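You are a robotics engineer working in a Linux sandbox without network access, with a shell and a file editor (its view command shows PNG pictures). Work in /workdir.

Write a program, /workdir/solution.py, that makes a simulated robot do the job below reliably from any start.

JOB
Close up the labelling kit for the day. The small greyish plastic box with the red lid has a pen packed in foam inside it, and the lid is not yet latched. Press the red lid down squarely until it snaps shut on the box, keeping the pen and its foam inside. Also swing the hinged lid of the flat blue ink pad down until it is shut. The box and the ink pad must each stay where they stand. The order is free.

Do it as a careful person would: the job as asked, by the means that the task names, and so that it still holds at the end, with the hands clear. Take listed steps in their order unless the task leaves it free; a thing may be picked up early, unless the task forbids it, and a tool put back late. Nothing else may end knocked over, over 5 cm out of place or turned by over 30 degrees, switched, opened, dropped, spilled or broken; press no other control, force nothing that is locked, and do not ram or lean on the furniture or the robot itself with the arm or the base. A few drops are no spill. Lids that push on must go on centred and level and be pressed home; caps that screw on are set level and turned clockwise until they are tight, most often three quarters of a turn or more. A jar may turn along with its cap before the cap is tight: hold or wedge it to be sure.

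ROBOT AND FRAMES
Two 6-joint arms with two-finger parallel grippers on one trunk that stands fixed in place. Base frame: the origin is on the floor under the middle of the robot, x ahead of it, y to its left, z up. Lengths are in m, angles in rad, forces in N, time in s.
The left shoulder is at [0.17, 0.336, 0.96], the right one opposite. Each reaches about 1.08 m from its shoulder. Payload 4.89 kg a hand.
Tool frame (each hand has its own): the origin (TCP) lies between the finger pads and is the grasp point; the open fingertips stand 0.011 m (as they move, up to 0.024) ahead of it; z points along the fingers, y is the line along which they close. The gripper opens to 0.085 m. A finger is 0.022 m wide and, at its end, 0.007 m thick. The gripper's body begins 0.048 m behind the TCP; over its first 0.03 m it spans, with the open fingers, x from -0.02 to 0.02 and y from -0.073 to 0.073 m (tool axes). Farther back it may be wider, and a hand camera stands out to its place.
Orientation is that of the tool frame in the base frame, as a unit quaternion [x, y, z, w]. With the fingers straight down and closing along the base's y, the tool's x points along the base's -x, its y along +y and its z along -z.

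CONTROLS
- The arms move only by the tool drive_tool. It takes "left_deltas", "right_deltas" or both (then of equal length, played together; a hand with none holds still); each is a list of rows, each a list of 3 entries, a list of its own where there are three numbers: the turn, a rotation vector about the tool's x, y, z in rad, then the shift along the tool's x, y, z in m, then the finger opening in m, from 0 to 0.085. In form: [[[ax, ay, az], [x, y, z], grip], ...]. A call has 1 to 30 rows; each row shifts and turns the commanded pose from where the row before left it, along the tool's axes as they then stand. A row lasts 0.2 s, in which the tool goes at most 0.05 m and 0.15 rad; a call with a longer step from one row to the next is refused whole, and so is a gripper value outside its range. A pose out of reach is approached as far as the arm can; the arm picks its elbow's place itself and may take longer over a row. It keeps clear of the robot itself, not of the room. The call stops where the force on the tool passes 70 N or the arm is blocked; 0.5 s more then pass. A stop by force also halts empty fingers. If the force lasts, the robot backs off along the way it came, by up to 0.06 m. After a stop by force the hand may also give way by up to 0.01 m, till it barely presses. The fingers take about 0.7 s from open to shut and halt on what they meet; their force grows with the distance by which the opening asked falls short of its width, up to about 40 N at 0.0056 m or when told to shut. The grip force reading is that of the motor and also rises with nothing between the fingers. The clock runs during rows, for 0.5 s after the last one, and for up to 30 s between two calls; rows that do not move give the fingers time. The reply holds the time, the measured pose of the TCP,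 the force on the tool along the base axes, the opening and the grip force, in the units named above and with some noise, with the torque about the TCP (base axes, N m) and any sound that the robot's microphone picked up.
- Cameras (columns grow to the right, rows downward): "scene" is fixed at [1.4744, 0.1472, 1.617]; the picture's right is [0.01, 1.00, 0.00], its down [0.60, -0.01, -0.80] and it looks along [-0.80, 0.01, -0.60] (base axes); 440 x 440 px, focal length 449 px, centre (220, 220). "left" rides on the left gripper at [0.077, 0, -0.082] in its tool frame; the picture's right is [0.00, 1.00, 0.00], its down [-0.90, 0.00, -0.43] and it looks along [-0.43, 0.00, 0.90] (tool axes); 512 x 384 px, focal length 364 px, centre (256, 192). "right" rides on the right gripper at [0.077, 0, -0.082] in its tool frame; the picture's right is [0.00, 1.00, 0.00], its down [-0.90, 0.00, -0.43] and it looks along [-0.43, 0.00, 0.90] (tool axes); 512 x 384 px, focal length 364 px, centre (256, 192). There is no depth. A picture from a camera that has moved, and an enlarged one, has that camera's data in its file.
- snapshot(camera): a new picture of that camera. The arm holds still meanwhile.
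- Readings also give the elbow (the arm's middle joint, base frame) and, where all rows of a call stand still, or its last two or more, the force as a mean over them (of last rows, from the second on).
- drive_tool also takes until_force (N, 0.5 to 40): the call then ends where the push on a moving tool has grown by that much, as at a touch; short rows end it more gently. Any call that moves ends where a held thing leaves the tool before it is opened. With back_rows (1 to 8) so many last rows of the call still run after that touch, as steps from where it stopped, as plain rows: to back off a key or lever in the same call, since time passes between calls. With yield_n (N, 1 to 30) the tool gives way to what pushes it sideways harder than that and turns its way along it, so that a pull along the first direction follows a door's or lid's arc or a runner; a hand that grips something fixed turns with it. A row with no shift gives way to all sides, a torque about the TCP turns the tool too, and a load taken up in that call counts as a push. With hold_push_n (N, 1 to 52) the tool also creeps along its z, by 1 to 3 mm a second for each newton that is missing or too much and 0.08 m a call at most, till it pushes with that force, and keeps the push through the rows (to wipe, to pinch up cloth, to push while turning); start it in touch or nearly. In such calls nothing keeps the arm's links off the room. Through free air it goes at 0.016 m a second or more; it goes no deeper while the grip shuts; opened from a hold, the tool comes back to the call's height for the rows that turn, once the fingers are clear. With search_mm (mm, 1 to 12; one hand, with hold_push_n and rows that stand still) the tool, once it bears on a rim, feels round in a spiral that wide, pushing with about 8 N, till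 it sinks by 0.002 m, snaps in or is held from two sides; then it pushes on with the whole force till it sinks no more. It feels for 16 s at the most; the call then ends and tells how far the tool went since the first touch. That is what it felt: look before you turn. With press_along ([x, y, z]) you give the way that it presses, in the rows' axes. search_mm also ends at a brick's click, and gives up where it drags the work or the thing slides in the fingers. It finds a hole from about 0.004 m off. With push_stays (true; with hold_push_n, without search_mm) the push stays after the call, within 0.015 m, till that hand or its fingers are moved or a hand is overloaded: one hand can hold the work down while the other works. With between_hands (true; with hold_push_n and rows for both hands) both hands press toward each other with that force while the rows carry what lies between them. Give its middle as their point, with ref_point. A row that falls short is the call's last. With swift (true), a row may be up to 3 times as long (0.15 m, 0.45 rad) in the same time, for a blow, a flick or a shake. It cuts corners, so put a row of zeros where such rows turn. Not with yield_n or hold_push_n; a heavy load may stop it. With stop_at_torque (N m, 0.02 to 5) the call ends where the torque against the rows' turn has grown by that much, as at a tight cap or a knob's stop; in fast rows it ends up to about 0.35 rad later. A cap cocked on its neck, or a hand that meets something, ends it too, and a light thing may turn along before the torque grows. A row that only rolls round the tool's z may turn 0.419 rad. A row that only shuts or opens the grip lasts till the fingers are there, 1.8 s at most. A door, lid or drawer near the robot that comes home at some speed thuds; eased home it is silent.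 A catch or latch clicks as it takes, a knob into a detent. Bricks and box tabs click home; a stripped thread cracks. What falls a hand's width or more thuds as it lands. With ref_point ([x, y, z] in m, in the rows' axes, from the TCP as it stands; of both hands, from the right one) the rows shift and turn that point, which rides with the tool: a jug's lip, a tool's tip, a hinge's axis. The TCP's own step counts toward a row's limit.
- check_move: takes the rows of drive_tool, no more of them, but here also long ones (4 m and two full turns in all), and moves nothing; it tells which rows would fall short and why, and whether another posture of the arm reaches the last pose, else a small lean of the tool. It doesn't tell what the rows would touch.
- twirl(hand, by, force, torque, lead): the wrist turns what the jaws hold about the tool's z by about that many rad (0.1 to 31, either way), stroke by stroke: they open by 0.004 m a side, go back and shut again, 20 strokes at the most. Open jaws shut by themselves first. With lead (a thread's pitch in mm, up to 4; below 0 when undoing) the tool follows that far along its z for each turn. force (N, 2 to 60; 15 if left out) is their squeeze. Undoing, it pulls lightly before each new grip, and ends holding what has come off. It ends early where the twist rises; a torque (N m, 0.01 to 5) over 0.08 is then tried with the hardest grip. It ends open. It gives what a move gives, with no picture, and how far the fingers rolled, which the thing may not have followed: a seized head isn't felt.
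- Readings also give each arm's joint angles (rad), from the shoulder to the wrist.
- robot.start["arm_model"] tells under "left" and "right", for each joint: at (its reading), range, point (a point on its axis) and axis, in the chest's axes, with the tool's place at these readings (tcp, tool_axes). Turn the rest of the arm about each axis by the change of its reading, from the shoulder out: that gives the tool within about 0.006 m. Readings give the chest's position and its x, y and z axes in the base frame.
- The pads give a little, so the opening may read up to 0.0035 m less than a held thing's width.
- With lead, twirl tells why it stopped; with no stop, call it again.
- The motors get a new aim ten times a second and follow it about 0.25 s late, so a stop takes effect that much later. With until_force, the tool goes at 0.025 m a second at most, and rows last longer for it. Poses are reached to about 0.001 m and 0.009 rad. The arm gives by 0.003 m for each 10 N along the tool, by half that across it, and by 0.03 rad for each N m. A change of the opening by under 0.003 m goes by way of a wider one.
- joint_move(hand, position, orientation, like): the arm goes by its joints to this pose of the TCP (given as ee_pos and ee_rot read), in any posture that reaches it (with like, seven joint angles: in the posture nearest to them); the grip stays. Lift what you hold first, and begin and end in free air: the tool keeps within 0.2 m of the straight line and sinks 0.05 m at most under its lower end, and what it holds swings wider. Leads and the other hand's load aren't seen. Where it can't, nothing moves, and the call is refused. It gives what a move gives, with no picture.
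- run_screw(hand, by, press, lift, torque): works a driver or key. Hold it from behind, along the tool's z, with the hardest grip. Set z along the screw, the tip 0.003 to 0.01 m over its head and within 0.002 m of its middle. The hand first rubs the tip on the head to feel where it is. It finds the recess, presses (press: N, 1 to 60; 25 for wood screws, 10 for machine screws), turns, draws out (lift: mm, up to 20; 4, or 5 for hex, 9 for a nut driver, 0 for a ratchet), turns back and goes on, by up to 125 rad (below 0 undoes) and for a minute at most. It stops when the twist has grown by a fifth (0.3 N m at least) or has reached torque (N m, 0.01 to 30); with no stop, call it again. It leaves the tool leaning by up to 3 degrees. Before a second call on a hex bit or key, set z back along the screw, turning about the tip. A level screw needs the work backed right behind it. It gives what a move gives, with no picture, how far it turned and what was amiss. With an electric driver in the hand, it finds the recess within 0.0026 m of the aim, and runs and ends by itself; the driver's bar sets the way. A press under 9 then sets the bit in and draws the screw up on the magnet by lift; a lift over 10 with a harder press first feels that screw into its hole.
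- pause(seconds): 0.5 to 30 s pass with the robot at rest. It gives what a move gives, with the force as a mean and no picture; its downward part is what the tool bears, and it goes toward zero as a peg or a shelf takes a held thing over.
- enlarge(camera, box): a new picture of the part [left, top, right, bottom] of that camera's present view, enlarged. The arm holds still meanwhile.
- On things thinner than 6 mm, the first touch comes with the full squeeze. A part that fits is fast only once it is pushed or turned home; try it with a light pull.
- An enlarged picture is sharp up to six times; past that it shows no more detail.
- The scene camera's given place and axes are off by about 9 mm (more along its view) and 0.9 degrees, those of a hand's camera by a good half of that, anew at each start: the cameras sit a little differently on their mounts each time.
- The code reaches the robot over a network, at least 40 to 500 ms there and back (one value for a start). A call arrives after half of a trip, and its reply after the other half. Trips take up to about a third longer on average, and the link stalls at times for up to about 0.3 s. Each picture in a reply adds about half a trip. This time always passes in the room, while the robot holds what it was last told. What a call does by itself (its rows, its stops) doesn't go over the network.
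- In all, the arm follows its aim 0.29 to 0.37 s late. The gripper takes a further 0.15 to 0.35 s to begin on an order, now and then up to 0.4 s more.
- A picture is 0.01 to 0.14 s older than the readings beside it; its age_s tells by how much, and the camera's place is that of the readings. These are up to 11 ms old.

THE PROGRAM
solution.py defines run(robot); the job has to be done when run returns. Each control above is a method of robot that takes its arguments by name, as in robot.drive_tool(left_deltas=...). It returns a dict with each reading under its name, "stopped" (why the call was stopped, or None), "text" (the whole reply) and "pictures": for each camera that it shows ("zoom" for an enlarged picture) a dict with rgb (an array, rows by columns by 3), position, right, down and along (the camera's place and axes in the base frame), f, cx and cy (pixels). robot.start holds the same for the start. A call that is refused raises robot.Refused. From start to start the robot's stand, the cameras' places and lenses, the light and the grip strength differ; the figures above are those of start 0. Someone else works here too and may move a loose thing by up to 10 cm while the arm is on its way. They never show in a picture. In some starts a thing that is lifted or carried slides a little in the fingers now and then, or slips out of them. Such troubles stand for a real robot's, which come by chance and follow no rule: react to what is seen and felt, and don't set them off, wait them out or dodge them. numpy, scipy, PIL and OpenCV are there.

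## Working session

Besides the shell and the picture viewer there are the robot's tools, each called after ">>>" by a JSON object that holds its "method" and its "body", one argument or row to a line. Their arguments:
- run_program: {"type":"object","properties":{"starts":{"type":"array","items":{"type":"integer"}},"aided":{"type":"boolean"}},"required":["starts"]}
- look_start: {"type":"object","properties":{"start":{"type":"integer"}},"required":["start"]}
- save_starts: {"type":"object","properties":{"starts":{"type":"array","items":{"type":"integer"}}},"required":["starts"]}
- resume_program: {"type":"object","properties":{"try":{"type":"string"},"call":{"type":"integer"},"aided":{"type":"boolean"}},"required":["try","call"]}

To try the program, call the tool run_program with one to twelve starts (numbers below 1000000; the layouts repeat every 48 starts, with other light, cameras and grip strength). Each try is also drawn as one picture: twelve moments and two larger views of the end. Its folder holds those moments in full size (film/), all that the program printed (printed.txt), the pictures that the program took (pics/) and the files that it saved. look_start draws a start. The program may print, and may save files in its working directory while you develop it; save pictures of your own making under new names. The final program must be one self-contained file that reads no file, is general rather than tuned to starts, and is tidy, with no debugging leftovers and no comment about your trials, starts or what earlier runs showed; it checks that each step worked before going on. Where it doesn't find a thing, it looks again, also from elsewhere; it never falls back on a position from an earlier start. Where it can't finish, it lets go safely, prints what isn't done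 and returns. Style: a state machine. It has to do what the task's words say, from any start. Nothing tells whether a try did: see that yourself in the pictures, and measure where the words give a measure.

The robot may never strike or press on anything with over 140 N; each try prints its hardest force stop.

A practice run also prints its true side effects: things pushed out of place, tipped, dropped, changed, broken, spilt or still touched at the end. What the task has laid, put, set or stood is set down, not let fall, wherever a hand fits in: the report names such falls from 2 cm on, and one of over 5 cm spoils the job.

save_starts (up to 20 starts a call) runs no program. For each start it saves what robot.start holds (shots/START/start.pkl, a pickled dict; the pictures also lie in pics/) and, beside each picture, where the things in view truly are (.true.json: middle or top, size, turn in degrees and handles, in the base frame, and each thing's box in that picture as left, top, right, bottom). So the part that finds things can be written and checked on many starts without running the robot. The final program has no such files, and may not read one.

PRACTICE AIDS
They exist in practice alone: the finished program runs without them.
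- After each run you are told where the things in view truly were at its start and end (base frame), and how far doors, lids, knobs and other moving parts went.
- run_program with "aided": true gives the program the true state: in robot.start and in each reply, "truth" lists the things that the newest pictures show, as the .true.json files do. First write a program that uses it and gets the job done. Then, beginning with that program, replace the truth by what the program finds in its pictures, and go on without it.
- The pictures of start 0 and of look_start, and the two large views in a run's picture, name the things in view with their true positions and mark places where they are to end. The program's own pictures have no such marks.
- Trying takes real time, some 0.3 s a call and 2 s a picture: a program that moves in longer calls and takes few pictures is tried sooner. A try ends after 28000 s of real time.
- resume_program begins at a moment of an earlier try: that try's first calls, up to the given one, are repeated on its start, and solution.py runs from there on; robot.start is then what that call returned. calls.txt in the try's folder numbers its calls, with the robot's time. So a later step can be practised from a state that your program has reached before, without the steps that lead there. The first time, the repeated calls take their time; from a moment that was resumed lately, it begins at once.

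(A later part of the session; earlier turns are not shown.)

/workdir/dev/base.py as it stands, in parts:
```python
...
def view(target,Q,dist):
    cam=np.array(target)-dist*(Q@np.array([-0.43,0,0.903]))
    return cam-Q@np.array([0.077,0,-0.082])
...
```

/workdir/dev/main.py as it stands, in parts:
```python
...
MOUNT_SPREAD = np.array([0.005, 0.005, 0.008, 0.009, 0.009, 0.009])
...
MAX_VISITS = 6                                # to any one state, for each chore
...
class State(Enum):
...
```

```bash
cd /workdir && cp dev/main.py solution.py && python3 -m pyflakes solution.py 2>&1 | head; awk 'length>100{print FILENAME": "FNR": "length}' solution.py; grep -n -i -E "truth|open\(|debug|trial|start " solution.py; sed -n 255,560p solution.py
```

```text
python3.13: No module named pyflakes
229:        pose, trial_mount = unpack(values)
231:        edges = [np.arcsinh(patch.misfit(parts, trial_mount)) for patch in patches]
233:        return np.concatenate(edges + [beliefs, trial_mount / MOUNT_SPREAD * calibrate])
295:        start = rig.robot.start
579:        start = push + back * (max(overhang, 0.0) + 0.014 * np.sin(self.pose.angle))
            for seed in turned:
                offset = middle - np.vstack(model.parts(seed)).mean(axis=0)
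                seed.place = np.append(offset[:2], height)
            seeds += sorted(turned, key=lambda seed: -patch.overlap(model.parts(seed), mount))[:4]
        matches += [fit(model, [patch], seed, mount, height_spread) for seed in seeds]
    matches = [match for match in matches
               if match.overlap > 0.75 and abs(match.pose.place[2] - height) < 0.15]
    return min(matches, key=lambda match: match.cost, default=None)


# ---------------------------------------------------------------- moving

class Rig:
    """The robot, its newest readings and the sounds it has heard."""

    def __init__(self, robot):
        self.robot = robot
        self.readings = robot.start
        self.sounds = []

    def drive(self, **arguments):
        self.readings = self.robot.drive_tool(**arguments)
        self.sounds.append(str(self.readings.get("heard", "")))
        return self.readings["stopped"] is None

    def snapshot(self, camera):
        reply = self.robot.snapshot(camera=camera)
        self.sounds.append(str(reply.get("heard", "")))
        return reply["pictures"][camera]

    def has_heard(self, sound):
        return any(sound in heard for heard in self.sounds)


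class Arm:
    """One arm, steered by the edge of its shut fingertips."""

    def __init__(self, rig, hand):
        self.rig, self.hand = rig, hand
        self.mount = np.zeros(6)
        start = rig.robot.start
        self.shoulder = (np.array(start["chest position"])
                         + np.array(start["arm_model"][hand]["point"][0]) @ start["chest axes"])

    @property
    def axes(self):
        return Rotation.from_quat(self.rig.readings[self.hand + "_ee_rot"]).as_matrix()

    @property
    def tip(self):
        return self.rig.readings[self.hand + "_ee_pos"] + self.axes @ FINGERTIP

    def heading_to(self, point):
        return np.arctan2(point[1] - self.shoulder[1], point[0] - self.shoulder[0])

    def rows(self, tips, axes, step, turn, grip=SHUT):
        """Rows that lead the fingertip through these points in straight lines."""
        now = self.axes
        position = np.array(self.rig.readings[self.hand + "_ee_pos"])
        rows = []
        for tip in tips:
            shift = tip - axes @ FINGERTIP - position
            twist = Rotation.from_matrix(now.T @ axes).as_rotvec()
            count = int(max(np.linalg.norm(shift) / step, np.linalg.norm(twist) / turn)) + 1
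            for _ in range(count):
                rows.append([(twist / count).tolist(), (now.T @ shift / count).tolist(), grip])
                now = now @ Rotation.from_rotvec(twist / count).as_matrix()
            position = position + shift
        return rows

    def can_reach(self, tips, axes):
        rows = self.rows(tips, axes, step=np.inf, turn=np.inf)
        reply = self.rig.robot.check_move(**{self.hand + "_deltas": rows})
        return "fall short" not in reply["text"]

    def run_rows(self, rows, **options):
        """True if all rows ran without a stop."""
        return all(self.rig.drive(**{self.hand + "_deltas": rows[k:k + 30]}, **options)
                   for k in range(0, len(rows), 30))

    def travel(self, tip, axes=None, grip=SHUT):
        """Move through free air and settle; True if the fingertip arrived."""
        axes = self.axes if axes is None else axes
        rest = [[[0, 0, 0], [0, 0, 0], grip]] * 2
        ran = self.run_rows(self.rows([tip], axes, step=0.04, turn=0.12, grip=grip) + rest)
        return ran and np.linalg.norm(self.tip - tip) < 0.006

    def feel(self, tips, step, force):
        """Move slowly through these points; True if something stopped the hand on the way."""
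        rows = self.rows(tips, self.axes, step, turn=0.12)
        return not self.run_rows(rows, until_force=force)

    def press_down(self, force):
        """Bear straight down with this force for a moment."""
        self.run_rows([[[0, 0, 0], [0, 0, 0], SHUT]] * 8,
                      hold_push_n=force, press_along=(self.axes.T @ -UP).tolist())

    def rise_to(self, height):
        if self.tip[2] < height - 0.005:
            self.travel(np.append(self.tip[:2], height))

    def look_at(self, point, heading, lean, distance=VIEW_DISTANCE):
        """A picture of the point from the hand camera, leaning further where reach is short."""
        for extra in np.radians([0, 8, 16, 24]):
            axes = hand_axes(heading, min(lean + extra, np.radians(52)))
            tip = point + axes @ (FINGERTIP - CAMERA_PLACE - distance * SIGHT_LINE)
            if self.can_reach([tip], axes):
                return self.rig.snapshot(self.hand) if self.travel(tip, axes) else None
        return None

    def park(self, grip=SHUT):
        """Go back beside the trunk, clear of the counter and of the scene camera's view."""
        place = PARKING_PLACE * [1, SIDES[self.hand], 1]
        if grip == OPEN or np.linalg.norm(self.tip - place) > 0.02:
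            self.travel(place, FINGERS_DOWN, grip)
        return np.linalg.norm(self.tip - place) <= 0.02


# ---------------------------------------------------------------- the state machine

class State(Enum):
    SEARCH = auto()
    INSPECT = auto()
    APPROACH = auto()
    ACT = auto()
    VERIFY = auto()
    DONE = auto()
    FAILED = auto()


class Chore:
    """The states that both chores share; a subclass says how to do and to check the work."""
    model = None
    goal = ""
    safe_height = 0.11                        # over the counter, clear of both things

    def __init__(self, rig, arms):
        self.rig, self.arms = rig, arms
        self.arm = None
        self.pose = None
        self.trouble = ""

    def work_heading(self):
        raise NotImplementedError

    def approach_points(self, lean):
        """Where the fingertip stops to look before it touches, in order."""
        raise NotImplementedError

    def is_finished(self):
        raise NotImplementedError

    def act(self):
        raise NotImplementedError

    def run(self):
        handlers = {State.SEARCH: self.search, State.INSPECT: self.inspect,
                    State.APPROACH: self.approach, State.ACT: self.act, State.VERIFY: self.verify}
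        state, visits = State.SEARCH, Counter()
        while state in handlers:
            visits[state] += 1
            if visits[state] > MAX_VISITS:
                state = State.FAILED
                break
            try:
                state = handlers[state]()
            except self.rig.robot.Refused as refusal:
                state = self.retry(State.SEARCH, f"a call was refused ({refusal})")
        self.back_off()
        return state is State.DONE

    def retry(self, state, trouble):
        self.trouble = trouble
        print(f"{self.model.name}: {trouble}")
        return state

    def back_off(self):
        if self.arm:
            self.arm.rise_to(self.pose.place[2] + self.safe_height)

    def middle(self):
        return self.pose.to_base(self.model.middle)

    def nearest_arm(self, point):
        return min(self.arms, key=lambda arm: np.linalg.norm(arm.shoulder - point))

    def see(self, picture, height_spread):
        """The thing's match in a picture from the working hand, or None."""
        if picture is None:
            return None
        return locate(self.model, picture, self.arm.hand, self.arm.mount,
                      self.pose.place[2], height_spread, self.pose)

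    def is_in_place(self, picture):
        """Whether a picture from the working hand shows the outline where the pose puts it."""
        parts, mount = self.model.parts(self.pose), self.arm.mount
        pixel_size = np.linalg.norm(self.middle() - picture["position"]) / picture["f"]
        return any(patch.overlap(parts, mount) > 0.7
                   and np.percentile(abs(patch.misfit(parts, mount)), 85) * pixel_size < MOVED
                   for patch in find_patches(self.model, picture, self.arm.hand))

    def search_pictures(self):
        """Pictures to search, first from the scene camera and then from the hands."""
        yield "scene", np.zeros(6), self.rig.snapshot("scene")
        for spot in SEARCH_SPOTS:
            point = np.append(spot, USUAL_COUNTER_HEIGHT)
            arm = self.nearest_arm(point)
            picture = arm.look_at(point, arm.heading_to(point), np.radians(25), distance=0.5)
            arm.park()
            if picture is not None:
                yield arm.hand, arm.mount, picture

    def search(self):
        """Find the thing roughly and give the work to the nearer arm."""
        self.back_off()
        if not all([arm.park() for arm in self.arms]):
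            return self.retry(State.SEARCH, "a hand did not get out of the way")
        for camera, mount, picture in self.search_pictures():
            match = locate(self.model, picture, camera, mount, USUAL_COUNTER_HEIGHT, 0.01)
            if match:
                self.pose = match.pose
                self.arm = self.nearest_arm(self.middle())
                return State.INSPECT
        return self.retry(State.SEARCH, "it is not in sight")

    def inspect(self):
        """Measure the thing from several sides, and with it the hand camera's mount."""
        self.back_off()
        matches = []
        for swing, lean in VIEWS:
            heading = self.arm.heading_to(self.middle()) + swing
            match = self.see(self.arm.look_at(self.middle(), heading, lean), height_spread=0.01)
            if match:
                self.pose = match.pose
                matches.append(match)
        if len(matches) < 3:
            return self.retry(State.SEARCH, "it is not where it was seen")
        patches = [match.patches[0] for match in matches]
        guess = min(matches, key=lambda match: match.cost).pose
        match = fit(self.model, patches, guess, self.arm.mount, height_spread=0.05, calibrate=True)
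        if match.overlap < 0.8 or match.error > 1.0 or np.any(abs(match.mount) > 4 * MOUNT_SPREAD):
            return self.retry(State.INSPECT, "the views of it disagree")
        self.pose, self.arm.mount = match.pose, match.mount
        return State.VERIFY if self.is_finished() else State.APPROACH

    def approach(self):
        """Bring the fingertip to the work, looking at each stop that the thing is still there."""
        self.back_off()
        for lean in WORK_LEANS:
            axes = hand_axes(self.work_heading(), lean)
            points = self.approach_points(lean)
            spare_reach = about_z(self.arm.heading_to(points[0])) @ [0.015, 0.0, 0.0]
            if self.arm.can_reach([point + spare_reach for point in points], axes):
                break
        else:
            return self.retry(State.SEARCH, "it is out of reach")
        for stop, point in enumerate(points):
            arrived = (self.arm.travel(point, axes) if stop == 0
                       else not self.arm.feel([point], step=0.005, force=4))
            if not arrived:
                return self.retry(State.INSPECT, "the hand did not get to it")
            picture = self.rig.snapshot(self.arm.hand)
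            if not self.is_in_place(picture):
                match = self.see(picture, height_spread=0.0002)
                self.pose = match.pose if match else self.pose
                return self.retry(State.INSPECT, "it is not where it was measured")
        return State.ACT

    def verify(self):
        """Look at the result from the side, with the hand off the thing."""
        self.back_off()
        heading = self.arm.heading_to(self.middle()) - SIDES[self.arm.hand] * np.radians(30)
        picture = self.arm.look_at(self.middle(), heading, np.radians(40))
        match = self.see(picture, height_spread=0.0002)
        if not match or match.error > 1.5:
            return self.retry(State.INSPECT, "it does not look as it should")
        self.pose = match.pose
        if not self.is_finished():
            return self.retry(State.APPROACH, "it is not shut yet")
        return State.DONE


class LatchBox(Chore):
    model = BoxModel()
    goal = "the red lid is latched on the box"
    forces = (12, 25, 45)

    def work_heading(self):
        return self.arm.heading_to(self.pose.place)

    def approach_points(self, lean):
        return [self.pose.to_base(self.model.panel) + 0.035 * UP]

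    def is_finished(self):
        return self.rig.has_heard("snap")

    def act(self):
        """Touch the middle of the lid and press straight down until it snaps."""
        panel = self.pose.to_base(self.model.panel)
        touched = self.arm.feel([panel - 0.012 * UP], step=0.003, force=3)
        if not touched or abs(self.arm.tip[2] - panel[2]) > 0.008:
            return self.retry(State.INSPECT, "the finger did not meet the lid")
        for force in self.forces:
            self.arm.press_down(force)
            if self.is_finished():
                break
```

```bash
cd /workdir && python3 - <<'E'
s=open('dev/main.py').read()
def rep(a,b):
    global s
    assert s.count(a)==1,a
    s=s.replace(a,b)
s=s.replace('trial_mount','fitted_mount')
rep("> 4 * MOUNT_SPREAD","> 6 * MOUNT_SPREAD")
rep('''            if visits[state] > MAX_VISITS:
                state = State.FAILED
                break
            try:
                state = handlers[state]()
''','''            try:
                state = handlers[state]() if visits[state] <= MAX_VISITS else State.FAILED
''')
rep('''        """Go back beside the trunk, clear of the counter and of the scene camera's view."""''','''        """Go back beside the trunk, clear of the counter; True if the hand is there."""''')
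open('dev/main.py','w').write(s)
E
cp dev/main.py solution.py; python3 -c "import solution"; awk 'length>100{print FILENAME": "FNR": "length}' solution.py; sed -n 560,640p solution.py
```

```text
class ShutPad(Chore):
    model = PadModel()
    goal = "the ink pad is shut"
    radius = 0.057                            # from the hinge to where the finger pushes
    nearly_shut = np.radians(8)

    def work_heading(self):
        return self.pose.yaw

    def approach_points(self, lean):
        """Over, and then down to, a point behind the lid where the leaning finger clears it."""
        rim = self.model.lid_back(self.pose, self.model.lid_length, self.pose.angle)
        push = self.model.lid_back(self.pose, self.radius, self.pose.angle)
        back = about_z(self.pose.yaw)[:, 0]
        overhang = (rim - push) @ back + (rim[2] - push[2]) * np.tan(lean)
        start = push + back * (max(overhang, 0.0) + 0.014 * np.sin(self.pose.angle))
        start[2] += 0.014 * max(np.cos(self.pose.angle), 0.0)
        return [np.append(start[:2], max(rim[2], start[2]) + 0.03), start]

    def is_finished(self):
        return abs(self.pose.angle) < np.radians(3)

    def act(self):
        """Push the lid along its arc, then ease it home until it bears on the pad."""
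        count = int(abs(self.pose.angle - self.nearly_shut) / np.radians(4)) + 2
        arc = [self.model.lid_back(self.pose, self.radius, angle)
               for angle in np.linspace(self.pose.angle, self.nearly_shut, count)]
        if self.arm.feel(arc, step=0.005, force=5):
            return self.retry(State.INSPECT, "the lid was stopped on its way down")
        home = self.model.lid_back(self.pose, self.radius, 0.0)
        touched = self.arm.feel([home - 0.008 * UP], step=0.0006, force=4)
        if not touched or abs(self.arm.tip[2] - home[2]) > 0.005:
            return self.retry(State.INSPECT, "the lid did not come home under the finger")
        return State.VERIFY


def run(robot):
    rig = Rig(robot)
    arms = [Arm(rig, hand) for hand in SIDES]
    for chore in (LatchBox(rig, arms), ShutPad(rig, arms)):
        if chore.run():
            print(f"Done: {chore.goal}.")
        else:
            print(f"NOT done: could not make sure that {chore.goal}; {chore.trouble}.")
    for arm in arms:
        if not arm.park(OPEN):
            print(f"NOT done: the {arm.hand} hand did not get back to its parking place.")
```

>>> {"method": "run_program", "body": {
  "starts": [4800,4801,4802,4803,4804,4805,4806,4807,4808,4809,4810,4811]
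}}

```text
start 4800: the program ran to its end; ended at 69 s after 53 calls; force stops 0; side effects: none; picture: runs/018_start4800/film.png
truly, at the start (base frame, m): food box middle [0.92, 0.2, 0.931], turned -90.0 degrees; ink pad lid middle [0.876, -0.12, 0.943], turned to 105.1 degrees (shut 0.0, open 180.0)
truly, at the end (base frame, m): food box middle [0.921, 0.199, 0.931], turned -90.0 degrees; ink pad lid middle [0.822, -0.121, 0.914], turned to -0.0 degrees (shut 0.0, open 180.0)
truly, parts that move: ink pad lid turns from 0 (shut) to 180 (open) degrees: 105.1 at the start, -0 to 105.1 on the way, -0 at the end; kitchen scale tare button slides from 0 (shut) to 2 (open) mm: -0 at the start, -0 to -0 on the way, -0 at the end; right stock cupboard door turns from 0 (shut) to 108 (open) degrees: 0 at the start, 0 to 0 on the way, 0 at the end
Done: the red lid is latched on the box.
Done: the ink pad is shut.

start 4801: the program ran to its end; ended at 77 s after 51 calls; force stops 0; side effects: none; picture: runs/018_start4801/film.png
truly, at the start (base frame, m): food box middle [0.82, 0.1, 0.931], turned -90.0 degrees; ink pad lid middle [0.776, -0.22, 0.943], turned to 105.1 degrees (shut 0.0, open 180.0); ink pad middle [0.724, -0.22, 0.907], turned -90.0 degrees; lid middle [0.819, 0.1, 0.959], turned -90.0 degrees; pen middle [0.82, 0.1, 0.911], turned -90.0 degrees
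truly, at the end (base frame, m): food box middle [0.819, 0.1, 0.931], turned -89.0 degrees; ink pad lid middle [0.722, -0.22, 0.914], turned to -0.0 degrees (shut 0.0, open 180.0); ink pad middle [0.724, -0.22, 0.907], turned -90.0 degrees
truly, parts that move: ink pad lid turns from 0 (shut) to 180 (open) degrees: 105.1 at the start, -0 to 105.1 on the way, -0 at the end; kitchen scale tare button slides from 0 (shut) to 2 (open) mm: -0 at the start, -0 to -0 on the way, -0 at the end
Done: the red lid is latched on the box.
Done: the ink pad is shut.

start 4802: the program ran to its end; ended at 68 s after 51 calls; force stops 0; side effects: none; picture: runs/018_start4802/film.png
truly, at the start (base frame, m): food box middle [0.87, 0.2, 0.931], turned -90.0 degrees; ink pad lid middle [0.826, -0.12, 0.943], turned to 105.1 degrees (shut 0.0, open 180.0); ink pad middle [0.774, -0.12, 0.907], turned -90.0 degrees; lid middle [0.869, 0.2, 0.959], turned -90.0 degrees; pen middle [0.87, 0.2, 0.911], turned -90.0 degrees
truly, at the end (base frame, m): food box middle [0.87, 0.199, 0.931], turned -90.0 degrees; ink pad lid middle [0.772, -0.12, 0.914], turned to -0.0 degrees (shut 0.0, open 180.0)
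truly, parts that move: ink pad lid turns from 0 (shut) to 180 (open) degrees: 105.1 at the start, -0 to 105.1 on the way, -0 at the end; kitchen scale tare button slides from 0 (shut) to 2 (open) mm: -0 at the start, -0 to -0 on the way, -0 at the end
Done: the red lid is latched on the box.
Done: the ink pad is shut.

start 4803: the program ran to its end; ended at 80 s after 51 calls; force stops 0; side effects: none; picture: runs/018_start4803/film.png
truly, at the start (base frame, m): food box middle [0.87, 0.15, 0.931], turned -90.0 degrees; ink pad lid middle [0.826, -0.17, 0.943], turned to 105.1 degrees (shut 0.0, open 180.0); lid middle [0.869, 0.15, 0.959], turned -90.0 degrees; ink pad middle [0.774, -0.17, 0.907], turned -90.0 degrees; pen middle [0.87, 0.15, 0.911], turned -90.0 degrees
truly, at the end (base frame, m): food box middle [0.869, 0.15, 0.931], turned -90.0 degrees; ink pad lid middle [0.772, -0.17, 0.914], turned to -0.0 degrees (shut 0.0, open 180.0)
truly, parts that move: ink pad lid turns from 0 (shut) to 180 (open) degrees: 105.1 at the start, -0 to 105.1 on the way, -0 at the end; kitchen scale tare button slides from 0 (shut) to 2 (open) mm: -0 at the start, -0 to -0 on the way, -0 at the end; right stock cupboard door turns from 0 (shut) to 108 (open) degrees: 0 at the start, 0 to 0 on the way, 0 at the end
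Done: the red lid is latched on the box.
Done: the ink pad is shut.

start 4804: the program ran to its end; ended at 76 s after 51 calls; force stops 0; side effects: none; picture: runs/018_start4804/film.png
truly, at the start (base frame, m): food box middle [0.82, 0.15, 0.931], turned -90.0 degrees; ink pad lid middle [0.776, -0.17, 0.943], turned to 105.1 degrees (shut 0.0, open 180.0); ink pad middle [0.724, -0.17, 0.907], turned -90.0 degrees; lid middle [0.819, 0.15, 0.959], turned -90.0 degrees; sponge middle [0.88, 0.115, 0.917]
truly, at the end (base frame, m): food box middle [0.821, 0.149, 0.931], turned -90.0 degrees; ink pad lid middle [0.722, -0.17, 0.914], turned to -0.0 degrees (shut 0.0, open 180.0)
truly, parts that move: ink pad lid turns from 0 (shut) to 180 (open) degrees: 105.1 at the start, -0 to 105.1 on the way, -0 at the end; kitchen scale tare button slides from 0 (shut) to 2 (open) mm: -0 at the start, -0 to -0 on the way, -0 at the end; right stock cupboard door turns from 0 (shut) to 108 (open) degrees: 0 at the start, 0 to 0 on the way, 0 at the end
Done: the red lid is latched on the box.
Done: the ink pad is shut.

start 4805: the program ran to its end; ended at 80 s after 53 calls; force stops 0; side effects: none; picture: runs/018_start4805/film.png
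truly, at the start (base frame, m): food box middle [0.92, 0.15, 0.931], turned -90.0 degrees; ink pad lid middle [0.876, -0.17, 0.943], turned to 105.1 degrees (shut 0.0, open 180.0); ink pad middle [0.824, -0.17, 0.907], turned -90.0 degrees
truly, at the end (base frame, m): food box middle [0.921, 0.15, 0.931], turned -90.0 degrees; ink pad lid middle [0.822, -0.17, 0.914], turned to -0.0 degrees (shut 0.0, open 180.0)
truly, parts that move: ink pad lid turns from 0 (shut) to 180 (open) degrees: 105.1 at the start, -0 to 105.1 on the way, -0 at the end; kitchen scale tare button slides from 0 (shut) to 2 (open) mm: -0 at the start, -0 to -0 on the way, -0 at the end
Done: the red lid is latched on the box.
Done: the ink pad is shut.

start 4806: the program ran to its end; ended at 86 s after 53 calls; force stops 0; side effects: none; picture: runs/018_start4806/film.png
truly, at the start (base frame, m): food box middle [0.92, 0.2, 0.931], turned -90.0 degrees; ink pad lid middle [0.876, -0.12, 0.943], turned to 105.1 degrees (shut 0.0, open 180.0); ink pad middle [0.824, -0.12, 0.907], turned -90.0 degrees
truly, at the end (base frame, m): food box middle [0.921, 0.2, 0.931], turned -90.0 degrees; ink pad lid middle [0.822, -0.12, 0.914], turned to -0.0 degrees (shut 0.0, open 180.0)
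truly, parts that move: ink pad lid turns from 0 (shut) to 180 (open) degrees: 105.1 at the start, -0 to 105.1 on the way, -0 at the end; kitchen scale tare button slides from 0 (shut) to 2 (open) mm: -0 at the start, -0 to -0 on the way, -0 at the end; right stock cupboard door turns from 0 (shut) to 108 (open) degrees: 0 at the start, 0 to 0 on the way, 0 at the end
Done: the red lid is latched on the box.
Done: the ink pad is shut.

start 4807: the program ran to its end; ended at 85 s after 51 calls; force stops 0; side effects: none; picture: runs/018_start4807/film.png
truly, at the start (base frame, m): food box middle [0.82, 0.1, 0.931], turned -90.0 degrees; ink pad lid middle [0.776, -0.22, 0.943], turned to 105.1 degrees (shut 0.0, open 180.0); lid middle [0.819, 0.1, 0.959], turned -90.0 degrees; pen middle [0.82, 0.1, 0.911], turned -90.0 degrees; ink pad middle [0.724, -0.22, 0.907], turned -90.0 degrees; sponge middle [0.88, 0.065, 0.917]
truly, at the end (base frame, m): food box middle [0.821, 0.099, 0.931], turned -90.0 degrees; ink pad lid middle [0.722, -0.22, 0.914], turned to -0.0 degrees (shut 0.0, open 180.0); ink pad middle [0.724, -0.22, 0.907], turned -90.0 degrees
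truly, parts that move: ink pad lid turns from 0 (shut) to 180 (open) degrees: 105.1 at the start, -0 to 105.1 on the way, -0 at the end; kitchen scale tare button slides from 0 (shut) to 2 (open) mm: -0 at the start, -0 to -0 on the way, -0 at the end; right stock cupboard door turns from 0 (shut) to 108 (open) degrees: 0 at the start, 0 to 0 on the way, 0 at the end
Done: the red lid is latched on the box.
Done: the ink pad is shut.

start 4808: the program ran to its end; ended at 93 s after 51 calls; force stops 0; side effects: none; picture: runs/018_start4808/film.png
truly, at the start (base frame, m): food box middle [0.87, 0.2, 0.931], turned -90.0 degrees; ink pad lid middle [0.826, -0.12, 0.943], turned to 105.1 degrees (shut 0.0, open 180.0); ink pad middle [0.774, -0.12, 0.907], turned -90.0 degrees; lid middle [0.869, 0.2, 0.959], turned -90.0 degrees
truly, at the end (base frame, m): food box middle [0.87, 0.199, 0.931], turned -90.0 degrees; ink pad lid middle [0.772, -0.12, 0.914], turned to -0.0 degrees (shut 0.0, open 180.0)
truly, parts that move: ink pad lid turns from 0 (shut) to 180 (open) degrees: 105.1 at the start, -0 to 105.1 on the way, -0 at the end; kitchen scale tare button slides from 0 (shut) to 2 (open) mm: -0 at the start, -0 to -0 on the way, -0 at the end; right stock cupboard door turns from 0 (shut) to 108 (open) degrees: 0 at the start, 0 to 0 on the way, 0 at the end
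Done: the red lid is latched on the box.
Done: the ink pad is shut.

start 4809: the program ran to its end; ended at 87 s after 51 calls; force stops 0; side effects: none; picture: runs/018_start4809/film.png
truly, at the start (base frame, m): food box middle [0.87, 0.15, 0.931], turned -90.0 degrees; ink pad lid middle [0.826, -0.17, 0.943], turned to 105.1 degrees (shut 0.0, open 180.0); ink pad middle [0.774, -0.17, 0.907], turned -90.0 degrees
truly, at the end (base frame, m): food box middle [0.87, 0.15, 0.931], turned -90.0 degrees; ink pad lid middle [0.772, -0.17, 0.914], turned to -0.0 degrees (shut 0.0, open 180.0)
truly, parts that move: ink pad lid turns from 0 (shut) to 180 (open) degrees: 105.1 at the start, -0 to 105.1 on the way, -0 at the end; kitchen scale tare button slides from 0 (shut) to 2 (open) mm: -0 at the start, -0 to -0 on the way, -0 at the end; right stock cupboard door turns from 0 (shut) to 108 (open) degrees: 0 at the start, 0 to 0 on the way, 0 at the end
Done: the red lid is latched on the box.
Done: the ink pad is shut.

start 4810: the program ran to its end; ended at 75 s after 51 calls; force stops 0; side effects: none; picture: runs/018_start4810/film.png
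truly, at the start (base frame, m): food box middle [0.82, 0.15, 0.931], turned -90.0 degrees; ink pad lid middle [0.776, -0.17, 0.943], turned to 105.1 degrees (shut 0.0, open 180.0); ink pad middle [0.724, -0.17, 0.907], turned -90.0 degrees; lid middle [0.819, 0.15, 0.959], turned -90.0 degrees
truly, at the end (base frame, m): food box middle [0.82, 0.15, 0.931], turned -90.0 degrees; ink pad lid middle [0.722, -0.17, 0.914], turned to -0.0 degrees (shut 0.0, open 180.0)
truly, parts that move: ink pad lid turns from 0 (shut) to 180 (open) degrees: 105.1 at the start, -0 to 105.1 on the way, -0 at the end; kitchen scale tare button slides from 0 (shut) to 2 (open) mm: -0 at the start, -0 to -0 on the way, -0 at the end
Done: the red lid is latched on the box.
Done: the ink pad is shut.

start 4811: the program ran to its end; ended at 74 s after 53 calls; force stops 0; side effects: none; picture: runs/018_start4811/film.png
truly, at the start (base frame, m): food box middle [0.92, 0.15, 0.931], turned -90.0 degrees; ink pad lid middle [0.876, -0.17, 0.943], turned to 105.1 degrees (shut 0.0, open 180.0)
truly, at the end (base frame, m): food box middle [0.921, 0.15, 0.931], turned -90.0 degrees; ink pad lid middle [0.821, -0.17, 0.914], turned to -0.0 degrees (shut 0.0, open 180.0)
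truly, parts that move: ink pad lid turns from 0 (shut) to 180 (open) degrees: 105.1 at the start, -0 to 105.1 on the way, -0 at the end; kitchen scale tare button slides from 0 (shut) to 2 (open) mm: -0 at the start, -0 to -0 on the way, -0 at the end; right stock cupboard door turns from 0 (shut) to 108 (open) degrees: 0 at the start, 0 to 0 on the way, 0 at the end
Done: the red lid is latched on the box.
Done: the ink pad is shut.
```

View /workdir/runs/018_start4807/film.png

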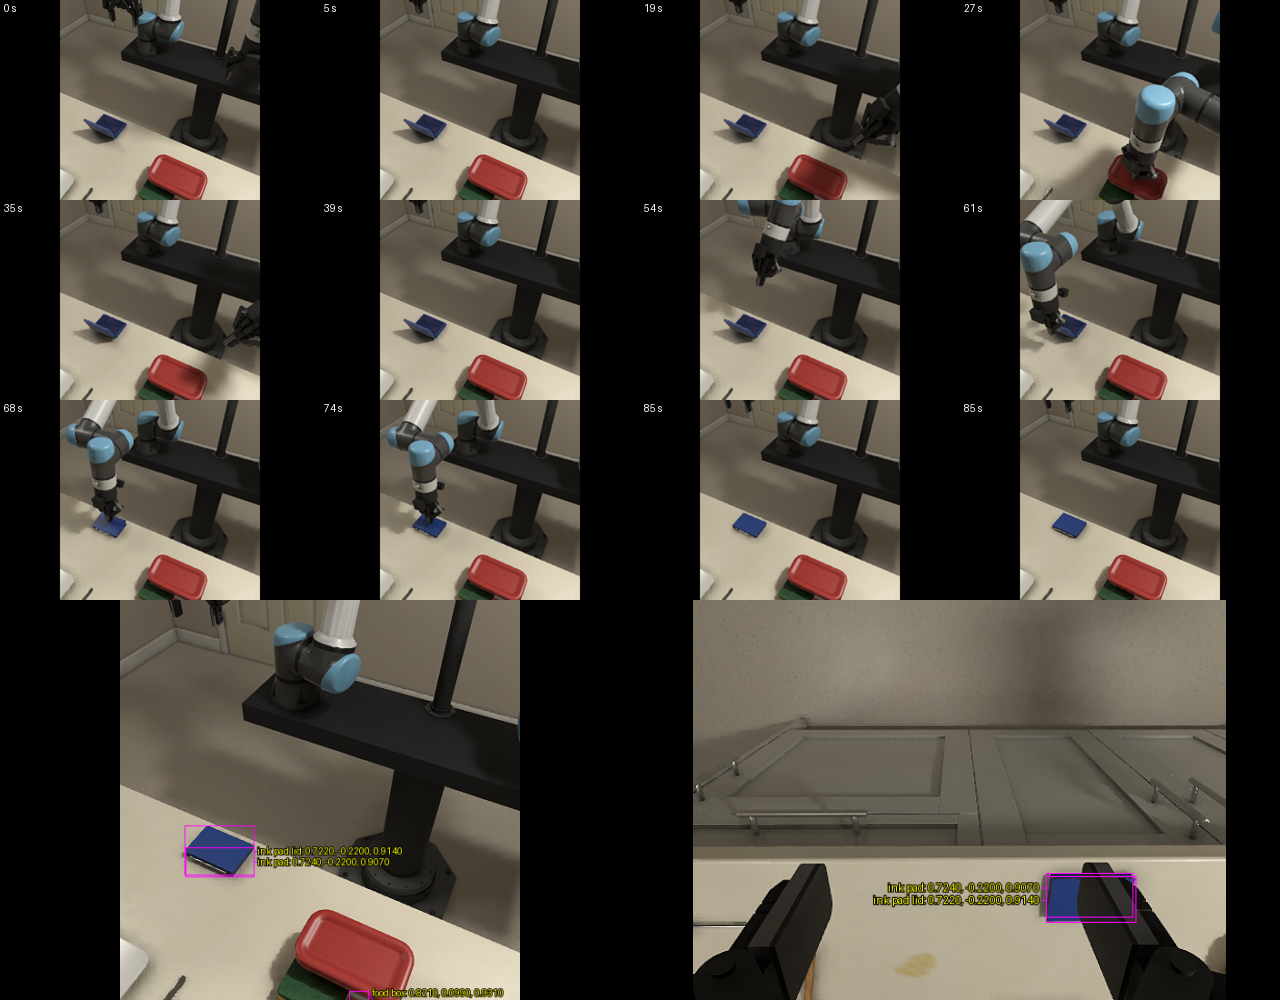

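>>> {"method": "run_program", "body": {
  "starts": [96012,96013,96014,96015,96016,96017,96018,96019,96020,96021,96022,96023]
}}

```text
start 96012: the program ran to its end; ended at 97 s after 53 calls; force stops 0; side effects: none; picture: runs/019_start96012/film.png
truly, at the start (base frame, m): food box middle [0.92, 0.2, 0.931], turned -90.0 degrees; ink pad lid middle [0.876, -0.12, 0.943], turned to 105.1 degrees (shut 0.0, open 180.0)
truly, at the end (base frame, m): food box middle [0.921, 0.2, 0.931], turned -90.0 degrees; ink pad lid middle [0.822, -0.12, 0.914], turned to -0.0 degrees (shut 0.0, open 180.0)
truly, parts that move: ink pad lid turns from 0 (shut) to 180 (open) degrees: 105.1 at the start, -0 to 105.1 on the way, -0 at the end; kitchen scale tare button slides from 0 (shut) to 2 (open) mm: -0 at the start, -0 to -0 on the way, -0 at the end; right stock cupboard door turns from 0 (shut) to 108 (open) degrees: 0 at the start, 0 to 0 on the way, 0 at the end
Done: the red lid is latched on the box.
Done: the ink pad is shut.

start 96013: the program ran to its end; ended at 73 s after 51 calls; force stops 0; side effects: none; picture: runs/019_start96013/film.png
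truly, at the start (base frame, m): food box middle [0.82, 0.1, 0.931], turned -90.0 degrees; ink pad lid middle [0.776, -0.22, 0.943], turned to 105.1 degrees (shut 0.0, open 180.0); lid middle [0.819, 0.1, 0.959], turned -90.0 degrees; ink pad middle [0.724, -0.22, 0.907], turned -90.0 degrees; sponge middle [0.88, 0.065, 0.917]
truly, at the end (base frame, m): food box middle [0.82, 0.1, 0.931], turned -90.0 degrees; ink pad lid middle [0.721, -0.22, 0.914], turned to -0.0 degrees (shut 0.0, open 180.0); ink pad middle [0.723, -0.22, 0.907], turned -90.0 degrees
truly, parts that move: ink pad lid turns from 0 (shut) to 180 (open) degrees: 105.1 at the start, -0 to 105.1 on the way, -0 at the end; kitchen scale tare button slides from 0 (shut) to 2 (open) mm: -0 at the start, -0 to -0 on the way, -0 at the end; right stock cupboard door turns from 0 (shut) to 108 (open) degrees: 0 at the start, 0 to 0 on the way, 0 at the end
Done: the red lid is latched on the box.
Done: the ink pad is shut.

start 96014: the program ran to its end; ended at 77 s after 51 calls; force stops 0; side effects: none; picture: runs/019_start96014/film.png
truly, at the start (base frame, m): food box middle [0.87, 0.2, 0.931], turned -90.0 degrees; ink pad lid middle [0.826, -0.12, 0.943], turned to 105.1 degrees (shut 0.0, open 180.0); ink pad middle [0.774, -0.12, 0.907], turned -90.0 degrees
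truly, at the end (base frame, m): food box middle [0.87, 0.2, 0.931], turned -90.0 degrees; ink pad lid middle [0.772, -0.12, 0.914], turned to -0.0 degrees (shut 0.0, open 180.0)
truly, parts that move: ink pad lid turns from 0 (shut) to 180 (open) degrees: 105.1 at the start, -0 to 105.1 on the way, -0 at the end; kitchen scale tare button slides from 0 (shut) to 2 (open) mm: -0 at the start, -0 to -0 on the way, -0 at the end; right stock cupboard door turns from 0 (shut) to 108 (open) degrees: 0 at the start, 0 to 0 on the way, 0 at the end
Done: the red lid is latched on the box.
Done: the ink pad is shut.

start 96015: the program ran to its end; ended at 91 s after 51 calls; force stops 0; side effects: none; picture: runs/019_start96015/film.png
truly, at the start (base frame, m): food box middle [0.87, 0.15, 0.931], turned -90.0 degrees; ink pad lid middle [0.826, -0.17, 0.943], turned to 105.1 degrees (shut 0.0, open 180.0); ink pad middle [0.774, -0.17, 0.907], turned -90.0 degrees; lid middle [0.869, 0.15, 0.959], turned -90.0 degrees; pen middle [0.87, 0.15, 0.911], turned -90.0 degrees
truly, at the end (base frame, m): food box middle [0.87, 0.149, 0.931], turned -90.0 degrees; ink pad lid middle [0.772, -0.17, 0.914], turned to -0.0 degrees (shut 0.0, open 180.0)
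truly, parts that move: ink pad lid turns from 0 (shut) to 180 (open) degrees: 105.1 at the start, -0 to 105.1 on the way, -0 at the end; kitchen scale tare button slides from 0 (shut) to 2 (open) mm: -0 at the start, -0 to -0 on the way, -0 at the end; right stock cupboard door turns from 0 (shut) to 108 (open) degrees: 0 at the start, 0 to 0 on the way, 0 at the end
Done: the red lid is latched on the box.
Done: the ink pad is shut.

start 96016: the program ran to its end; ended at 82 s after 51 calls; force stops 0; side effects: none; picture: runs/019_start96016/film.png
truly, at the start (base frame, m): food box middle [0.82, 0.15, 0.931], turned -90.0 degrees; ink pad lid middle [0.776, -0.17, 0.943], turned to 105.1 degrees (shut 0.0, open 180.0); ink pad middle [0.724, -0.17, 0.907], turned -90.0 degrees; lid middle [0.819, 0.15, 0.959], turned -90.0 degrees
truly, at the end (base frame, m): food box middle [0.82, 0.15, 0.931], turned -90.0 degrees; ink pad lid middle [0.722, -0.17, 0.914], turned to -0.0 degrees (shut 0.0, open 180.0)
truly, parts that move: ink pad lid turns from 0 (shut) to 180 (open) degrees: 105.1 at the start, -0 to 105.1 on the way, -0 at the end; kitchen scale tare button slides from 0 (shut) to 2 (open) mm: -0 at the start, -0 to -0 on the way, -0 at the end
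Done: the red lid is latched on the box.
Done: the ink pad is shut.

start 96017: the program ran to its end; ended at 69 s after 53 calls; force stops 0; side effects: none; picture: runs/019_start96017/film.png
truly, at the start (base frame, m): food box middle [0.92, 0.15, 0.931], turned -90.0 degrees; ink pad lid middle [0.876, -0.17, 0.943], turned to 105.1 degrees (shut 0.0, open 180.0); ink pad middle [0.824, -0.17, 0.907], turned -90.0 degrees; lid middle [0.919, 0.15, 0.959], turned -90.0 degrees
truly, at the end (base frame, m): food box middle [0.92, 0.15, 0.931], turned -90.0 degrees; ink pad lid middle [0.822, -0.17, 0.914], turned to -0.0 degrees (shut 0.0, open 180.0)
truly, parts that move: ink pad lid turns from 0 (shut) to 180 (open) degrees: 105.1 at the start, -0 to 105.1 on the way, -0 at the end; kitchen scale tare button slides from 0 (shut) to 2 (open) mm: -0 at the start, -0 to -0 on the way, -0 at the end
Done: the red lid is latched on the box.
Done: the ink pad is shut.

start 96018: the program ran to its end; ended at 78 s after 52 calls; force stops 0; side effects: none; picture: runs/019_start96018/film.png
truly, at the start (base frame, m): food box middle [0.92, 0.2, 0.931], turned -90.0 degrees; ink pad lid middle [0.876, -0.12, 0.943], turned to 105.1 degrees (shut 0.0, open 180.0); ink pad middle [0.824, -0.12, 0.907], turned -90.0 degrees; lid middle [0.919, 0.2, 0.959], turned -90.0 degrees
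truly, at the end (base frame, m): food box middle [0.92, 0.2, 0.931], turned -90.0 degrees; ink pad lid middle [0.822, -0.12, 0.914], turned to -0.0 degrees (shut 0.0, open 180.0)
truly, parts that move: ink pad lid turns from 0 (shut) to 180 (open) degrees: 105.1 at the start, -0 to 105.1 on the way, -0 at the end; kitchen scale tare button slides from 0 (shut) to 2 (open) mm: -0 at the start, -0 to -0 on the way, -0 at the end
Done: the red lid is latched on the box.
Done: the ink pad is shut.

start 96019: the program ran to its end; ended at 74 s after 51 calls; force stops 0; side effects: none; picture: runs/019_start96019/film.png
truly, at the start (base frame, m): food box middle [0.82, 0.1, 0.931], turned -90.0 degrees; ink pad lid middle [0.776, -0.22, 0.943], turned to 105.1 degrees (shut 0.0, open 180.0); ink pad middle [0.724, -0.22, 0.907], turned -90.0 degrees; lid middle [0.819, 0.1, 0.959], turned -90.0 degrees
truly, at the end (base frame, m): food box middle [0.82, 0.099, 0.931], turned -90.0 degrees; ink pad lid middle [0.722, -0.22, 0.914], turned to -0.0 degrees (shut 0.0, open 180.0); ink pad middle [0.724, -0.22, 0.907], turned -90.0 degrees
truly, parts that move: ink pad lid turns from 0 (shut) to 180 (open) degrees: 105.1 at the start, -0 to 105.1 on the way, -0 at the end; kitchen scale tare button slides from 0 (shut) to 2 (open) mm: -0 at the start, -0 to -0 on the way, -0 at the end; right stock cupboard door turns from 0 (shut) to 108 (open) degrees: 0 at the start, 0 to 0 on the way, 0 at the end
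Done: the red lid is latched on the box.
Done: the ink pad is shut.

start 96020: the program ran to its end; ended at 76 s after 51 calls; force stops 0; side effects: none; picture: runs/019_start96020/film.png
truly, at the start (base frame, m): food box middle [0.87, 0.2, 0.931], turned -90.0 degrees; ink pad lid middle [0.826, -0.12, 0.943], turned to 105.1 degrees (shut 0.0, open 180.0); ink pad middle [0.774, -0.12, 0.907], turned -90.0 degrees; lid middle [0.869, 0.2, 0.959], turned -90.0 degrees
truly, at the end (base frame, m): food box middle [0.87, 0.2, 0.931], turned -89.0 degrees; ink pad lid middle [0.772, -0.12, 0.914], turned to -0.0 degrees (shut 0.0, open 180.0)
truly, parts that move: ink pad lid turns from 0 (shut) to 180 (open) degrees: 105.1 at the start, -0 to 105.1 on the way, -0 at the end; kitchen scale tare button slides from 0 (shut) to 2 (open) mm: -0 at the start, -0 to -0 on the way, -0 at the end
Done: the red lid is latched on the box.
Done: the ink pad is shut.

start 96021: the program ran to its end; ended at 68 s after 51 calls; force stops 0; side effects: none; picture: runs/019_start96021/film.png
truly, at the start (base frame, m): food box middle [0.87, 0.15, 0.931], turned -90.0 degrees; ink pad lid middle [0.826, -0.17, 0.943], turned to 105.1 degrees (shut 0.0, open 180.0); lid middle [0.869, 0.15, 0.959], turned -90.0 degrees; ink pad middle [0.774, -0.17, 0.907], turned -90.0 degrees; pen middle [0.87, 0.15, 0.911], turned -90.0 degrees
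truly, at the end (base frame, m): food box middle [0.87, 0.149, 0.931], turned -90.0 degrees; ink pad lid middle [0.772, -0.17, 0.914], turned to -0.0 degrees (shut 0.0, open 180.0)
truly, parts that move: ink pad lid turns from 0 (shut) to 180 (open) degrees: 105.1 at the start, -0 to 105.1 on the way, -0 at the end; kitchen scale tare button slides from 0 (shut) to 2 (open) mm: -0 at the start, -0 to -0 on the way, -0 at the end; right stock cupboard door turns from 0 (shut) to 108 (open) degrees: 0 at the start, 0 to 0 on the way, 0 at the end
Done: the red lid is latched on the box.
Done: the ink pad is shut.

start 96022: the program ran to its end; ended at 70 s after 51 calls; force stops 0; side effects: none; picture: runs/019_start96022/film.png
truly, at the start (base frame, m): food box middle [0.82, 0.15, 0.931], turned -90.0 degrees; ink pad lid middle [0.776, -0.17, 0.943], turned to 105.1 degrees (shut 0.0, open 180.0); ink pad middle [0.724, -0.17, 0.907], turned -90.0 degrees
truly, at the end (base frame, m): food box middle [0.82, 0.15, 0.931], turned -89.0 degrees; ink pad lid middle [0.721, -0.17, 0.914], turned to -0.0 degrees (shut 0.0, open 180.0)
truly, parts that move: ink pad lid turns from 0 (shut) to 180 (open) degrees: 105.1 at the start, -0 to 105.1 on the way, -0 at the end; kitchen scale tare button slides from 0 (shut) to 2 (open) mm: -0 at the start, -0 to -0 on the way, -0 at the end
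Done: the red lid is latched on the box.
Done: the ink pad is shut.

start 96023: the program ran to its end; ended at 82 s after 53 calls; force stops 0; side effects: none; picture: runs/019_start96023/film.png
truly, at the start (base frame, m): food box middle [0.92, 0.15, 0.931], turned -90.0 degrees; ink pad lid middle [0.876, -0.17, 0.943], turned to 105.1 degrees (shut 0.0, open 180.0); ink pad middle [0.824, -0.17, 0.907], turned -90.0 degrees
truly, at the end (base frame, m): food box middle [0.921, 0.149, 0.931], turned -90.0 degrees; ink pad lid middle [0.821, -0.17, 0.914], turned to -0.0 degrees (shut 0.0, open 180.0)
truly, parts that move: ink pad lid turns from 0 (shut) to 180 (open) degrees: 105.1 at the start, -0 to 105.1 on the way, -0 at the end; kitchen scale tare button slides from 0 (shut) to 2 (open) mm: -0 at the start, -0 to -0 on the way, -0 at the end; right stock cupboard door turns from 0 (shut) to 108 (open) degrees: 0 at the start, 0 to 0 on the way, 0 at the end
Done: the red lid is latched on the box.
Done: the ink pad is shut.
```

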